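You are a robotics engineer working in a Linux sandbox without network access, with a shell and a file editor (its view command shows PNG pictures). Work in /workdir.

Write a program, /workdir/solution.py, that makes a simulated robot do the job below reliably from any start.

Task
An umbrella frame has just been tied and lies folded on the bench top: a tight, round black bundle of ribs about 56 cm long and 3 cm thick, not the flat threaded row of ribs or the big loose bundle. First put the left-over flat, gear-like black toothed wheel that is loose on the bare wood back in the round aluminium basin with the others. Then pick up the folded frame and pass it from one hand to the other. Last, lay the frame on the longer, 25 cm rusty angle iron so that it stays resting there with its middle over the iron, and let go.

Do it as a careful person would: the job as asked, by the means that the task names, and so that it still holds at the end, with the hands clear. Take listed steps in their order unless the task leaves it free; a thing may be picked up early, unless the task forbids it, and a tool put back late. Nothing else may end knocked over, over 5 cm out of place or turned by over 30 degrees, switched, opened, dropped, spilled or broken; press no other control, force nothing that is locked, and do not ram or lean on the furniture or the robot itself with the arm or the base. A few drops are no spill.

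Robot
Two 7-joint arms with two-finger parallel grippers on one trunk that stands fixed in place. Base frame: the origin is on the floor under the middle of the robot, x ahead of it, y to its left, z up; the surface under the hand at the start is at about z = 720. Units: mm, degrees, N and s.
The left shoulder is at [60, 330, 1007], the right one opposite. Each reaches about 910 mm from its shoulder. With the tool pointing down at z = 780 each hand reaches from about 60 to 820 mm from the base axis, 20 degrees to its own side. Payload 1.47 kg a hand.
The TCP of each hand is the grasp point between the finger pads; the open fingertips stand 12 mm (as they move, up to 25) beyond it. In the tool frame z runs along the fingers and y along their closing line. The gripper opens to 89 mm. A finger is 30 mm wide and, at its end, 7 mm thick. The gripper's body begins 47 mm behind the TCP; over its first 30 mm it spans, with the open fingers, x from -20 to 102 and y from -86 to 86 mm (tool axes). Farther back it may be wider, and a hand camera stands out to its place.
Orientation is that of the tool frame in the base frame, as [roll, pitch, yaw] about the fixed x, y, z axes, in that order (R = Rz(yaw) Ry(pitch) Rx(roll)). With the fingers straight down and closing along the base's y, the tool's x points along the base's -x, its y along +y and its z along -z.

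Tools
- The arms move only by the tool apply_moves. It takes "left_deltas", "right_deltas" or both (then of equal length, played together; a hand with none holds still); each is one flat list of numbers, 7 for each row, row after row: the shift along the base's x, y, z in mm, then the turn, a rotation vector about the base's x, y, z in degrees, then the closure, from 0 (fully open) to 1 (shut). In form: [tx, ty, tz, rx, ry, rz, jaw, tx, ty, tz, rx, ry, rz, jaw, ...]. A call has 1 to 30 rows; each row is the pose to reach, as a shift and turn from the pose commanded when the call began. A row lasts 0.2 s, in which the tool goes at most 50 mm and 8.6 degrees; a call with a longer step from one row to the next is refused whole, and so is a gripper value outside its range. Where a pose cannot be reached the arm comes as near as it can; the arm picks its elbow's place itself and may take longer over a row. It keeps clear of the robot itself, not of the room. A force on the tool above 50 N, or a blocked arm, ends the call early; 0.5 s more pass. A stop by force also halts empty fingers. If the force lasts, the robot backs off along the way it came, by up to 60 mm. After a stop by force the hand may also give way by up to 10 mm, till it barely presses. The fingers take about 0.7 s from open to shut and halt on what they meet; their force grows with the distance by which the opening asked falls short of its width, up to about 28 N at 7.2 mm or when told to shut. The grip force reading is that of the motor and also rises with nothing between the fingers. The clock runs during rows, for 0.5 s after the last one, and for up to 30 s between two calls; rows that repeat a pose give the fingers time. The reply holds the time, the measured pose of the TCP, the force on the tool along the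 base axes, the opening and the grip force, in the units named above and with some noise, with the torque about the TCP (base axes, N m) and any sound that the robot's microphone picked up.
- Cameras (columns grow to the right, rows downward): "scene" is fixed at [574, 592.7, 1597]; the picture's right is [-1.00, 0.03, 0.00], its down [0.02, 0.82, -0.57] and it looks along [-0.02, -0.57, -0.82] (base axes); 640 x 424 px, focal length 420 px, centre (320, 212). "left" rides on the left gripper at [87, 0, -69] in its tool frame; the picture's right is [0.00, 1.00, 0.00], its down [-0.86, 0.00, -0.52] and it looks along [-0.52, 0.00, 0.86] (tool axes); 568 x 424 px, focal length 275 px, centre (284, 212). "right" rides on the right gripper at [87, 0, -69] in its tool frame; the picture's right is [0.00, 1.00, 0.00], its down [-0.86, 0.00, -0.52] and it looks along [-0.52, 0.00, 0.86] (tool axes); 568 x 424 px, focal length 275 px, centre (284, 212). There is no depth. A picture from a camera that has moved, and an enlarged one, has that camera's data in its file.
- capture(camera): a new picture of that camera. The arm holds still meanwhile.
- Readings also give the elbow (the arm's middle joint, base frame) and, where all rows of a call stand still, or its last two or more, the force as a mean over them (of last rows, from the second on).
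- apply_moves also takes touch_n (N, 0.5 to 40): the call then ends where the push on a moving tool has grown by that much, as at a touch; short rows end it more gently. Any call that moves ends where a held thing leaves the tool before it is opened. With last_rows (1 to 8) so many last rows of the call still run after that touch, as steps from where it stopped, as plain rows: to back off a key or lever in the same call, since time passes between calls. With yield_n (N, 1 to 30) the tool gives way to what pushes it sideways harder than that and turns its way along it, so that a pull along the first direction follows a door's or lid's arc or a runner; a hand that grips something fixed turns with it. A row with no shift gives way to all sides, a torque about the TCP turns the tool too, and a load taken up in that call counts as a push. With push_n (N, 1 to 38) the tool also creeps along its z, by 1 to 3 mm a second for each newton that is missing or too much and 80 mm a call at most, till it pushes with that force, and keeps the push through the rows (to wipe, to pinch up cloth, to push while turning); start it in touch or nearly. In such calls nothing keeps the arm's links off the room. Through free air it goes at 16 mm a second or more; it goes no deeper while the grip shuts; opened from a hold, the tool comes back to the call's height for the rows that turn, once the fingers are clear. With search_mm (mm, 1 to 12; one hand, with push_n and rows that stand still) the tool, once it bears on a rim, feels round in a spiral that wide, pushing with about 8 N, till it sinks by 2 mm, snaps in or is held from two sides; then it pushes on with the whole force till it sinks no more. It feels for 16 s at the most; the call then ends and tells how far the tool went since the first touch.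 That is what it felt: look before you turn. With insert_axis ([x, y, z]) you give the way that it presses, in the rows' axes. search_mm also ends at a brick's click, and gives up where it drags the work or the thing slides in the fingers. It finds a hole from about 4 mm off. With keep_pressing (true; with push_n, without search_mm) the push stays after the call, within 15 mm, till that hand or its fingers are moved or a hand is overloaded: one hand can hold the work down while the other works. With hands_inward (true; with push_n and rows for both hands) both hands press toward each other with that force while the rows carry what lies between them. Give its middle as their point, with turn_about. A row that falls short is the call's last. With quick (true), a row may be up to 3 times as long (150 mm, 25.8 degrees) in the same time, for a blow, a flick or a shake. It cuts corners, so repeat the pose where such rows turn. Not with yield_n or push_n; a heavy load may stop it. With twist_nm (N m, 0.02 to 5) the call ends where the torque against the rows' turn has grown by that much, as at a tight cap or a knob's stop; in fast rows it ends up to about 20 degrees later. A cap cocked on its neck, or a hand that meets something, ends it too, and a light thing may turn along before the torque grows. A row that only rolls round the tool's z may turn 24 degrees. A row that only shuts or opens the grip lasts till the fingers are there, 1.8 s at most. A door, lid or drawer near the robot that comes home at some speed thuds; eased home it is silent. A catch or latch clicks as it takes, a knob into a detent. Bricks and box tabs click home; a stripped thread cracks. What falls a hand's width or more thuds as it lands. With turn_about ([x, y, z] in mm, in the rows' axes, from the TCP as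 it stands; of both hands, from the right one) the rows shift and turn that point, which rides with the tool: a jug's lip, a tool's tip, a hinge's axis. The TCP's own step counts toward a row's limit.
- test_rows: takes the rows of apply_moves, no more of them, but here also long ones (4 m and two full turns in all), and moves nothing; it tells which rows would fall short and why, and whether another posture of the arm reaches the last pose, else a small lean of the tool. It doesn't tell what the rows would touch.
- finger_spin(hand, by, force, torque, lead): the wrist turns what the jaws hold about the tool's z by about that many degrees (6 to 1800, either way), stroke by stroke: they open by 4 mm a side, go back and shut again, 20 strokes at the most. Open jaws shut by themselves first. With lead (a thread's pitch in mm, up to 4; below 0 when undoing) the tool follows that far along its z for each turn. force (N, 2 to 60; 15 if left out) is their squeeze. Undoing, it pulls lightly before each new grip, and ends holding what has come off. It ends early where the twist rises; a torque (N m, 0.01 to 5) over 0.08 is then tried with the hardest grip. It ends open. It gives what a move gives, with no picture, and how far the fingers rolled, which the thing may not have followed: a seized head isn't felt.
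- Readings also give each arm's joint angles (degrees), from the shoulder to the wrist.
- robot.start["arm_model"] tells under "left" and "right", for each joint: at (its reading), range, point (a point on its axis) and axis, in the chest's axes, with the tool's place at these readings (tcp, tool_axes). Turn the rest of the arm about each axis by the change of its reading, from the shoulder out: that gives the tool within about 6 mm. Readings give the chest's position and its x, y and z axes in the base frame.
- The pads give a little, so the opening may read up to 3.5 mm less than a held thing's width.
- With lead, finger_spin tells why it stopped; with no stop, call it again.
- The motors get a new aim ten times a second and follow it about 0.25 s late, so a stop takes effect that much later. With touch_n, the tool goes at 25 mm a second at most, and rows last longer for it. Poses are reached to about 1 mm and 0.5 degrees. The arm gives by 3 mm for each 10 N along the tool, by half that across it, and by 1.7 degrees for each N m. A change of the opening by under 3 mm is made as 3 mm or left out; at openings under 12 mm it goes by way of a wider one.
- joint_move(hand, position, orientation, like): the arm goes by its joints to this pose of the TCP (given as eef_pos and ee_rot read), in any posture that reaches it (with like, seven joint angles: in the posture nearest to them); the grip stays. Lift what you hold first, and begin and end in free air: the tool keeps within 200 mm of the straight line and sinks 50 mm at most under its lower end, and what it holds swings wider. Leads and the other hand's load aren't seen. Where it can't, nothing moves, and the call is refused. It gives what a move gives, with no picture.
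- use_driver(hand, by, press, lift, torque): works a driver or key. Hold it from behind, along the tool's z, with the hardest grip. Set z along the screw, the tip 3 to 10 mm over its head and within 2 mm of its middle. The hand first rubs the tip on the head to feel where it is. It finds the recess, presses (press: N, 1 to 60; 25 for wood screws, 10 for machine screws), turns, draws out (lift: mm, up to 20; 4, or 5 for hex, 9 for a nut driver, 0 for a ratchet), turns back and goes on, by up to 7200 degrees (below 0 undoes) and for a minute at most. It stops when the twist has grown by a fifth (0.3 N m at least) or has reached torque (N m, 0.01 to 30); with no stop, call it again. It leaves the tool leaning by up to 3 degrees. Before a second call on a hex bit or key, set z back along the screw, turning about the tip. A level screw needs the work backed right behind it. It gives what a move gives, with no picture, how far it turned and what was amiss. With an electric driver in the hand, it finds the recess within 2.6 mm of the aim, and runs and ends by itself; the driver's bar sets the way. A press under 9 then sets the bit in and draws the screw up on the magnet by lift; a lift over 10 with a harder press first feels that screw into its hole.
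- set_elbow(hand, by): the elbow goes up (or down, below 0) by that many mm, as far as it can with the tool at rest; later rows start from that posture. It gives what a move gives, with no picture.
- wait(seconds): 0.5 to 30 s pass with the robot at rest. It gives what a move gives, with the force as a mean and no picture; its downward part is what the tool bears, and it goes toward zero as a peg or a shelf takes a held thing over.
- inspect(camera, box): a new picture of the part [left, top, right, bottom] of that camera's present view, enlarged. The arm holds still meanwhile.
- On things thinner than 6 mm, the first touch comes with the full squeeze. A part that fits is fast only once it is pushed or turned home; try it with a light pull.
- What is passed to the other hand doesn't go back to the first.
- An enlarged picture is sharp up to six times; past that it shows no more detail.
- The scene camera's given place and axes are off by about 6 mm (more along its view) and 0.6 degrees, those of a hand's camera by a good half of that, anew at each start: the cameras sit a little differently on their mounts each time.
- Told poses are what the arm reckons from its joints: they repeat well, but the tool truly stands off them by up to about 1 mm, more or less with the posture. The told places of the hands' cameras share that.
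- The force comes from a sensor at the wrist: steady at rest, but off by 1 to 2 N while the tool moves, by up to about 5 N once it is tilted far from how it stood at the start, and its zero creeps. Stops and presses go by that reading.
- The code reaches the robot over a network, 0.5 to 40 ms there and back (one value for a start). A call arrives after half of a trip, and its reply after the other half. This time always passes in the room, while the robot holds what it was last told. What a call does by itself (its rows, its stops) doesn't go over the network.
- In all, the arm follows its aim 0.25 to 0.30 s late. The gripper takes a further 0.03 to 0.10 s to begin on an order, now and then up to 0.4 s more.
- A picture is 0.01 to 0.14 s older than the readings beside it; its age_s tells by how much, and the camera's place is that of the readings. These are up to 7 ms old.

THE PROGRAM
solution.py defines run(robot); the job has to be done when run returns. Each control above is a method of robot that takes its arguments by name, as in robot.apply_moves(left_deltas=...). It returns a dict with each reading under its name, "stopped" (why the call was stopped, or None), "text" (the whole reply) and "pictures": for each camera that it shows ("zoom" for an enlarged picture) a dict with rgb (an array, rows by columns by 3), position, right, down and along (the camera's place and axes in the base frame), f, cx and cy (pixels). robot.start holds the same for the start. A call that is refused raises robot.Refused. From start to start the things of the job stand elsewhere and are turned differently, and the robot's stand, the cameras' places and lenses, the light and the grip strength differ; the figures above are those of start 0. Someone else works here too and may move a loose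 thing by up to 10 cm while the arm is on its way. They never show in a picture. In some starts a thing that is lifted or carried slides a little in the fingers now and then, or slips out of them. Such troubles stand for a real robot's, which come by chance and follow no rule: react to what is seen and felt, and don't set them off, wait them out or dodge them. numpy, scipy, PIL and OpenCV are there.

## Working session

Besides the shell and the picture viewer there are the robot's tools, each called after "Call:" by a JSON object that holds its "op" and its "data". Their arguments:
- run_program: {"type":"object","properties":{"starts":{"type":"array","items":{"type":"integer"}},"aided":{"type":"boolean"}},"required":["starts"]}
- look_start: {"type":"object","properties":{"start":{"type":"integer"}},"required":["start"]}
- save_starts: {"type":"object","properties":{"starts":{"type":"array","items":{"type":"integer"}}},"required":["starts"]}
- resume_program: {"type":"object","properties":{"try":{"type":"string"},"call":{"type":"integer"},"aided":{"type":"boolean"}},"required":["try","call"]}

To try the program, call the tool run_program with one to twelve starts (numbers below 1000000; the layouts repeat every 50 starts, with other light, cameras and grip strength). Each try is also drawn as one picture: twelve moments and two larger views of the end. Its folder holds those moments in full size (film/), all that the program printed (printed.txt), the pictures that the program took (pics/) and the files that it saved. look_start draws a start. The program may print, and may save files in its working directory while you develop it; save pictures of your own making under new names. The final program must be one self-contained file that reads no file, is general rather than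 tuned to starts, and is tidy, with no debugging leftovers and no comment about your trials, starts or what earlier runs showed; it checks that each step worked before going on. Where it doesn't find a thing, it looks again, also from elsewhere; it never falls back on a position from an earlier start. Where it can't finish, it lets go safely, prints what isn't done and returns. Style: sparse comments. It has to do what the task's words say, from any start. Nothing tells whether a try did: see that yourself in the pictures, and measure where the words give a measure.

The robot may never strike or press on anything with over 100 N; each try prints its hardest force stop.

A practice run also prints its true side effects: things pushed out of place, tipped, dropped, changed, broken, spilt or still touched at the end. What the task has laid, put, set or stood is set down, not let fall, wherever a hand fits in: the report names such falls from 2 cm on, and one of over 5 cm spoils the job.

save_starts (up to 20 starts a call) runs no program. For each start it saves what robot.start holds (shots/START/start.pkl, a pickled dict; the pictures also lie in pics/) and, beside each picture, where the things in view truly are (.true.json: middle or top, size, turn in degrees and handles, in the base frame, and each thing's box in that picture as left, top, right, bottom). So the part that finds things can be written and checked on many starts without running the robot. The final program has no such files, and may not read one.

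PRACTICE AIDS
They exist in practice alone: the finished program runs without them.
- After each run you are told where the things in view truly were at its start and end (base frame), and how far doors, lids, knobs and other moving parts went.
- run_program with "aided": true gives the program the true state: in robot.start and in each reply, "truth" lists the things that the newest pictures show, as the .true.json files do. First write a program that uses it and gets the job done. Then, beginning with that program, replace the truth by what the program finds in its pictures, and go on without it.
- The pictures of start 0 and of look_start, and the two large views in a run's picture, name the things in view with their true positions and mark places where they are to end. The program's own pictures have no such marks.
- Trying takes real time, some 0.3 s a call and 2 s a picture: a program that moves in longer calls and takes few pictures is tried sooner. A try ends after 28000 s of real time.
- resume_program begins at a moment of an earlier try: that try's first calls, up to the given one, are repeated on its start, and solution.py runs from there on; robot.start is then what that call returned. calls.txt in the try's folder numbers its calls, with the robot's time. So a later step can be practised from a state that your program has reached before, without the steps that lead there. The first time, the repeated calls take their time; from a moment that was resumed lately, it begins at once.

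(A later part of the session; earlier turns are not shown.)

```bash
cd /workdir && sed -n 880,1346p solution.py
```

```text
        elif flat_distance(here.point, goal.point) > 20:
            over = [raised(pose, max(BENCH + 115 - pose.point[2], 0)) for pose in (here, goal)]
        return self.move(hand, *over, goal, opening=opening)

    def choose(self, hand, options, route=None):
        """The cheapest of (cost, pose, ...) that the arm can take, along route(option) if that is given."""
        options = sorted(options, key=lambda option: option[0])[:400]
        options.sort(key=lambda option: option[0] + self.turn_to(hand, option[1]) / (90 if route else 200))
        refused = []
        for option in options:
            pose = option[1]
            if any(abs(twist(hand, pose) - twist(hand, other)) < 8 and pose.axes[:, 2] @ other.axes[:, 2] > 0.995
                   and flat_distance(pose.point, other.point) < 20 for other in refused):
                continue
            if self.can_follow(hand, route(option)) if route else self.posture(hand, pose):
                return option
            refused.append(pose)
            if len(refused) == 20:
                break
        return None


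# ---------------------------------------------------------------- the job

CARRY = BENCH + FRAME_R + 62
TURNING = {"left": np.array([480.0, -60.0, CARRY]), "right": np.array([520.0, -270.0, CARRY])}
SURVEYS = [{"left": (360, 80, 1100), "right": (360, -340, 1100)},
           {"left": (590, 150, 1050), "right": (610, -270, 1050)},
           {"left": (520, -30, 1050), "right": (560, -480, 1050)},
           {"left": (400, 330, 1100), "right": (400, -110, 1100)}]
PARKING = {hand: lookout(hand, (320, 520 * SIDE[hand], 1050)) for hand in SIDE}


def same_height(known):
    def prior(rod):
        sign = np.sign(rod.axis @ known.axis)
        return [(rod.middle[2] - known.middle[2] + end * (sign * rod.axis[2] - known.axis[2])) / 2
                for end in (-FRAME_HALF, FRAME_HALF)]
    return prior


def has_moved(before, now):
    return flat_distance(before.middle, now.middle) > 16 or abs(before.axis @ now.axis) < 0.997


def between_pads(rod, pose):
    """The held frame in the tool's axes."""
    grip = to_tool(rod, pose)
    return Rod(grip.middle * [1, 0, 1], unit(grip.axis * [1, 0, 1]))


def pinch_point(grip):
    return grip.middle - grip.middle[0] / grip.axis[0] * grip.axis


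def middle_over(rod, iron, margin):
    offset = rod.middle - iron.middle
    return abs(offset @ iron.axis) < IRON_HALF - 25 and abs(np.cross(iron.axis, offset)[2]) < margin


class Job:
    def __init__(self, robot):
        self.arms = Arms(robot)
        self.bench = Bench()
        self.wheel = self.wheel_grip = self.lost_at = self.grip = None
        self.lookalikes = []
        self.todo = ["the wheel is not in the basin", "the frame is not passed over", "the frame is not on the iron"]

    def survey(self, wanted):
        """Looks over the bench from more and more places until wanted() holds."""
        arms, bench, views = self.arms, self.bench, []
        for number, places in enumerate(SURVEYS):
            for hand in sorted(SIDE, key=lambda hand: SIDE[hand] * (arms.pose(hand).point[1] - places[hand][1])):
                arms.swing(hand, lookout(hand, places[hand]), opening=89)
            views += [arms.look(hand) for hand in SIDE]
            if number == 0:
                continue
            basin = find_basin(views)
            bench.basin = bench.basin if basin is None else basin
            bench.iron = find_iron(views) or bench.iron and find_iron(views, bench.iron.middle)
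            bench.frame = find_frame(views, bench.iron)
            if bench.basin is None:
                continue
            sightings = [found for view in views for found in find_wheels(view, bench)]
            self.wheel = self.likely_wheel(sightings, self.lost_at, 180)
            if self.wheel is not None and not self.lookalikes:
                self.lookalikes = [middle for _, middle in sightings if flat_distance(middle, self.wheel) > 40]
            bench.chart(views, self.wheel)
            if wanted():
                return True
        return False

    def skim(self, hand, goals, outline, margin, **things):
        """Poses through the goals, raised as far as outline(pose) needs to pass over the things on the bench."""
        arms = self.arms
        poses = arms.path(hand, goals, 20, 5)
        levels = []
        for pose in poses:
            points = outline(pose)
            tops = np.minimum(self.bench.height(points, **things), BENCH + BASIN_H + 8)
            levels.append(pose.point[2] + max((tops - points[:, 2]).max() + margin, 0))
        levels = np.maximum.accumulate(levels)
        for k in range(len(levels) - 1, 0, -1):
            levels[k - 1] = max(levels[k - 1], levels[k] - 15)
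        here = arms.pose(hand)
        rise = arms.path(hand, [raised(here, levels[0] - poses[0].point[2])], 15, 5)
        return rise + [raised(pose, level - pose.point[2]) for pose, level in zip(poses, levels)]

    # The wheel

    def likely_wheel(self, sightings, expected, leeway):
        """The best sighting; a fainter one will do near the expected place, but not if it was there all along."""
        best, wheel = 0.75, None
        for score, middle in sightings:
            if any(flat_distance(middle, other) < 20 for other in self.lookalikes):
                score -= 0.15
            elif expected is not None and flat_distance(middle, expected) < leeway:
                score += 0.3
            if score > best:
                best, wheel = score, middle
        return wheel

    def holds_wheel(self, hand):
        return self.arms.jaw[hand] == 1 and 7 < self.arms.width(hand) < 30

    def return_wheel(self):
        """Done when the wheel has left the hand over the basin and none is seen on the bench."""
        arms, bench, delivered, hidden = self.arms, self.bench, False, False
        self.survey(lambda: self.wheel is not None and bench.frame and bench.iron)
        for _ in range(9):
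            if self.wheel is None:
                break
            hand = min(SIDE, key=lambda hand: 2 * least_cost(wheel_grasps(bench, hand, self.wheel))
                       + min(20, least_cost(basin_poses(bench, hand))))
            arms.swing(OTHER[hand], PARKING[OTHER[hand]])
            taken = self.take_wheel(hand)
            placed = taken and self.set_wheel_down(hand)
            self.lost_at = None if placed else arms.pose(hand).point
            self.survey(lambda: bench.frame and bench.iron and (placed or self.wheel is not None))
            if taken:
                delivered = placed or self.wheel is None and flat_distance(self.lost_at, bench.basin) < BASIN_R + 30
            # A wheel that has gone missing beside the basin is looked for under its rim.
            hidden = self.wheel is None and not (placed or hidden)
            if hidden and -30 < flat_distance(self.lost_at, bench.basin) - BASIN_R < 160:
                self.wheel = bench.basin + (BASIN_R - 20) * heading(bearing(self.lost_at - bench.basin))
        if self.wheel is not None:
            raise Failure("the wheel could not be moved")
        if not delivered:
            raise Failure("no loose wheel or no basin in sight")

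    def sight_wheel(self, hand):
        """Looks for the wheel under the hand, then from higher up."""
        for lift in (0, 110):
            if lift:
                self.arms.move(hand, raised(self.arms.pose(hand), lift))
            view = self.arms.look(hand)
            sightings = find_wheels(view, self.bench, around(self.wheel, 170), 1.0)
            wheel = self.likely_wheel(sightings, self.wheel, 25)
            if wheel is not None:
                self.wheel = wheel
                self.bench.chart([view], wheel)
                return True
        return False

    def take_wheel(self, hand):
        """True once the wheel is lifted; one that lies under the basin's rim is only drawn out."""
        arms = self.arms
        for _ in range(6):
            aim = self.wheel
            option = arms.choose(hand, wheel_grasps(self.bench, hand, aim))
            if option is None:
                return False
            _, pose, outward = option
            over = raised(pose, 45) if outward is None else peering_pose(pose, outward)
            arrived = arms.hover(hand, over, WHEEL_OPENING)
            if not self.sight_wheel(hand):
                return False
            if flat_distance(aim, self.wheel) > 14 or not arrived:
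                continue
            pose = shifted(pose, (self.wheel - aim) * [1, 1, 0])
            if outward is not None:
                self.draw_out(hand, pose, outward)
                return False
            arms.move(hand, raised(pose, 20))
            arms.feel(hand, pose, 4)
            if arms.pose(hand).point[2] < pose.point[2] + 4:
                arms.set_fingers(hand, 0)
            if self.holds_wheel(hand) and arms.move(hand, raised(pose, 12), step=8) and self.holds_wheel(hand):
                self.wheel_grip = to_tool(Rod(self.wheel, UP), pose)
                return True
            arms.move(hand, raised(pose, 45), opening=WHEEL_OPENING, step=15)
        return False

    def draw_out(self, hand, pose, outward):
        """To get round a wheel that lies against the basin's wall, the fingers may ease the basin back a little."""
        arms, outside = self.arms, shifted(pose, outward)
        if arms.move(hand, raised(outside, 45), raised(outside, 20)) and arms.feel(hand, outside, 4):
            arms.feel(hand, pose, 15, step=3)
            arms.set_fingers(hand, 0)
            arms.move(hand, outside, step=10)
            arms.set_fingers(hand, WHEEL_OPENING)
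        arms.move(hand, raised(outside, 45))

    def set_wheel_down(self, hand):
        """Sets the wheel on the heap or, failing that, where the other hand can get it; True for the heap."""
        arms, bench = self.arms, self.bench

        def outline(pose):
            return np.vstack([hand_outline(pose, opening) for opening in (24, 70)])

        def route(option):
            return self.skim(hand, [option[1]], outline, 14)

        for _ in range(4):
            option = arms.choose(hand, basin_poses(bench, hand), route)
            if option is None:
                break
            arrived = arms.follow(hand, route(option))
            hollows = self.sight_heap(hand) if self.holds_wheel(hand) else None
            if not self.holds_wheel(hand):
                return False
            if not (arrived and hollows):
                continue
            option = arms.choose(hand, release_poses(hand, arms.pose(hand), self.wheel_grip, hollows))
            if option:
                # Pressed pieces would spring out of the basin, so the wheel is never pushed into the heap.
                arms.move(hand, raised(option[1], 20), step=20)
                if not arms.feel(hand, option[1], 1.5, step=2):
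                    arms.draw_back(hand, 5)
                return self.release(hand)
        option = arms.choose(hand, relay_poses(bench, hand), route)
        if option:
            arms.follow(hand, route(option))
        self.put_down(hand)
        return False

    def sight_heap(self, hand):
        """The heap's hollows, from close pictures; None if the basin isn't where it was."""
        arms, bench = self.arms, self.bench
        here, aim, views = raised(arms.pose(hand), 20), bench.basin, []
        for aside in (40, 0, -40):
            arms.move(hand, shifted(here, aside * here.axes[:, 1]), step=20)
            views.append(arms.look(hand))
        basin = find_basin(views, aim)
        if basin is None:
            arms.move(hand, drawn_in(hand, raised(here, 160), REACH - 10))
            basin = find_basin([arms.look(hand)], aim)
            arms.move(hand, here)
        if basin is not None and flat_distance(basin, aim) < 25:
            middle = (aim + basin) / 2
            return find_hollows(views[:2], middle) + find_hollows(views[1:], middle) + [(BASIN_H, middle)]
        bench.basin = aim if basin is None else basin
        return None

    def put_down(self, hand):
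        """Lowers what the hand holds until it rests on the bench, and lets go."""
        arms = self.arms
        here = arms.pose(hand)
        if arms.width(hand) > 7:
            arms.feel(hand, raised(here, BENCH - 2 - lowest_tip(here, arms.width(hand))), 2, step=2)
        self.release(hand)

    def release(self, hand):
        """Opens the fingers more and more as they rise, so that they plough nothing; False if they were empty."""
        held = self.arms.width(hand) > 7
        self.arms.set_fingers(hand, 34)
        for rise, opening in ((7, 34), (8, 50), (36, 89)):
            self.arms.draw_back(hand, rise, opening)
        return held

    # The frame

    def holds_frame(self, hand):
        return self.arms.jaw[hand] == 1 and 18 < self.arms.width(hand) < 34

    def take_frame(self, hand, passing):
        arms, bench, watcher = self.arms, self.bench, OTHER[hand]
        for _ in range(5):
            option = arms.choose(hand, frame_grasps(bench, hand, passing))
            if option is None:
                return False
            pose, aim = option[1], bench.frame
            self.watch(watcher, aim, pose.point)
            arms.hover(hand, raised(pose, 45), FRAME_OPENING)
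            views = [arms.look(hand), arms.look(watcher)]
            sighting = fit_frame(views, aim, same_height(aim), leeway=130)
            if sighting is None:
                return False
            bench.frame = sighting.rod
            if has_moved(aim, bench.frame) or not arms.is_at(hand, raised(pose, 45)):
                continue
            # The near picture tells best where the frame's line is, the earlier ones where its middle is.
            line = (fit_frame(views[:1], bench.frame, same_height(aim), leeway=24) or sighting).rod
            slide = (0.7 * aim.middle + 0.3 * bench.frame.middle - line.middle) @ line.axis
            bench.frame = Rod(line.middle + slide * line.axis, line.axis)
            now = to_tool(bench.frame, pose)
            turned = Rotation.from_rotvec([0, 0, np.arctan(now.axis[1] / now.axis[0])]).as_matrix()
            pose = Pose(pose.point + pinch_point(now)[1] * pose.axes[:, 1], pose.axes @ turned)
            arms.move(hand, raised(pose, 30))
            arms.feel(hand, pose, 4)
            if arms.pose(hand).point[2] < pose.point[2] + 4:
                arms.set_fingers(hand, 0)
            if self.holds_frame(hand):
                self.grip = between_pads(bench.frame, arms.pose(hand))
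                return True
            arms.set_fingers(hand, FRAME_OPENING)
            arms.move(hand, raised(pose, 45))
        return False

    def watch(self, hand, rod, working):
        option = self.arms.choose(hand, watching_poses(hand, rod, working))
        self.arms.swing(hand, option[1] if option else PARKING[hand], opening=89)

    def measure_grip(self, hand, view):
        """Updates how the frame lies in the hand from another camera's picture, and gives its place."""
        pose, grip = self.arms.pose(hand), self.grip

        def pinched(rod):
            held = to_tool(rod, pose)
            pinch = pinch_point(held)
            return [pinch[1] / 2, held.axis[1] * 100, (pinch[2] - pinch_point(grip)[2]) / 4,
                    (held.middle - grip.middle) @ grip.axis / 7]

        sighting = fit_frame([view], from_tool(grip, pose), pinched, leeway=90)
        if sighting:
            self.grip = between_pads(sighting.rod, pose)
        return from_tool(self.grip, pose)

    def carrying(self, hand, rod, roll=0.0):
        """The way to take the held frame over rod's place; a wide turn is made level, over the open bench."""
        arms = self.arms
        goals = [holding_pose(self.grip, rod, roll)]
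        if arms.turn_to(hand, goals[0]) > 30:
            goals[:0] = [holding_pose(self.grip, Rod(TURNING[hand], heading(bearing(axis))))
                         for axis in (from_tool(self.grip, arms.pose(hand)).axis, rod.axis)]
        return self.skim(hand, goals, lambda pose: frame_outline(from_tool(self.grip, pose)), 28, frame=False)

    def carry(self, hand, rod, roll=0.0):
        return self.arms.follow(hand, self.carrying(hand, rod, roll)) and self.holds_frame(hand)

    def present(self, hand, toward):
        """Holds the frame level and square in front of the robot, close to where it is."""
        middle = from_tool(self.grip, self.arms.pose(hand)).middle
        rod = Rod(np.array([*np.clip(middle[:2], [390, -230], [520, -110]), CARRY]), np.array([0.0, toward, 0.0]))
        self.carry(hand, rod)
        return self.holds_frame(hand)

    def pass_frame(self, giver):
        arms, taker = self.arms, OTHER[giver]
        away = np.array([0.0, 120.0 * SIDE[taker], 0.0])
        for _ in range(4):
            if not self.present(giver, SIDE[taker]):
                return False
            self.watch(taker, from_tool(self.grip, arms.pose(giver)), arms.pose(giver).point)
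            rod = self.measure_grip(giver, arms.look(taker))
            if abs(elevation(rod.axis)) > 4 or not self.holds_frame(giver):
                continue
            pose = gripping_pose(Rod(rod.middle, -rod.axis), max(GRIP_OFFSET, 2 * GRIP_OFFSET + self.grip.middle[0]))
            beside = shifted(pose, 150 * UP + away)
            arms.swing(taker, beside)
            if arms.move(taker, raised(pose, 50), opening=FRAME_OPENING + 12) and self.holds_frame(giver):
                arms.feel(taker, pose, 3, step=5)
                if arms.is_at(taker, pose):
                    arms.set_fingers(taker, 0)
            if self.holds_frame(taker):
                self.grip = between_pads(rod, arms.pose(taker))
                arms.set_fingers(giver, FRAME_OPENING + 12)
                passed, here = self.holds_frame(taker), arms.pose(giver)
                arms.move(giver, raised(here, 60), shifted(here, 200 * UP - away))
                return passed
            arms.set_fingers(taker, FRAME_OPENING + 12)
            arms.move(taker, raised(pose, 50), beside)
        return False

    def hand_over(self):
        """Gets the frame into the hand that is better placed to lay it, by way of the other."""
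        bench = self.bench
        for _ in range(5):
            if not (bench.frame and bench.iron):
                raise Failure("no frame or no iron in sight")
            taker = min(SIDE, key=lambda hand: flat_distance(SHOULDERS[hand], bench.iron.middle))
            if self.take_frame(OTHER[taker], True) and self.pass_frame(OTHER[taker]):
                return taker
            self.let_go()
            self.survey(lambda: bench.frame and bench.iron)
        raise Failure("the frame could not be passed")

    def lay_frame(self, hand):
        arms, bench, watcher = self.arms, self.bench, OTHER[hand]

        def laid(option, lift):
            rest = resting_rod(bench.iron, *option[2])
            return Rod(rest.middle + lift * UP, option[3] * rest.axis), option[4]

        def route(option):
            return self.carrying(hand, *laid(option, 35))

        for _ in range(5):
            if not self.holds_frame(hand):
                return
            option = arms.choose(hand, lay_options(bench, hand, self.grip), route)
            if option is None:
                raise Failure("the iron is out of reach")
            aim = bench.iron
            self.watch(watcher, laid(option, 0)[0], option[1].point)
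            if not self.carry(hand, *laid(option, 35)):
                continue
            view = arms.look(watcher)
            self.measure_grip(hand, view)
            bench.iron = find_iron([view], aim.middle) or aim
            if has_moved(aim, bench.iron):
                continue
            bench.iron = Rod((aim.middle + bench.iron.middle) / 2, aim.axis)
            pose = holding_pose(self.grip, *laid(option, 0))
            if not (arms.move(hand, raised(pose, 15), step=15, turn=3) and self.holds_frame(hand)):
                continue
            arms.feel(hand, raised(pose, -12), 2.5, step=2)
            if not self.holds_frame(hand):
                return
            rod = self.measure_grip(hand, arms.look(watcher))
            if middle_over(rod, bench.iron, 18) and abs(rod.middle[2] - laid(option, 0)[0].middle[2]) < 12:
                arms.set_fingers(hand, 40)
                arms.draw_back(hand, 50)
                return
            arms.move(hand, raised(arms.pose(hand), 35), step=15)

    def frame_rests(self):
        frame, iron = self.bench.frame, self.bench.iron
        return over_ridge(frame, iron) and middle_over(frame, iron, 22) and abs(frame.axis @ iron.axis) < 0.87

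    def rest_frame(self, hand):
        """From here on only the receiving hand touches the frame."""
        bench = self.bench
        for _ in range(5):
            if self.holds_frame(hand) or self.take_frame(hand, False):
                self.lay_frame(hand)
            self.let_go()
            if not self.survey(lambda: bench.frame and bench.iron):
                raise Failure("no frame or no iron in sight")
            if self.frame_rests():
                return
        raise Failure("the frame does not stay on the iron")

    def let_go(self):
        """Sets down whatever a hand still holds."""
        for hand in SIDE:
            if self.arms.jaw[hand] == 1:
                if self.grip is not None and self.holds_frame(hand):
                    self.present(hand, np.copysign(1, from_tool(self.grip, self.arms.pose(hand)).axis[1]))
                self.put_down(hand)

    def run(self):
        self.return_wheel()
        self.todo.pop(0)
        taker = self.hand_over()
        self.todo.pop(0)
        self.rest_frame(taker)


def run(robot):
    job = Job(robot)
    try:
        job.run()
    except Exception as trouble:
        print(f"Stopped ({trouble}): {'; '.join(job.todo)}.")
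        with suppress(robot.Refused):
            job.let_go()
```

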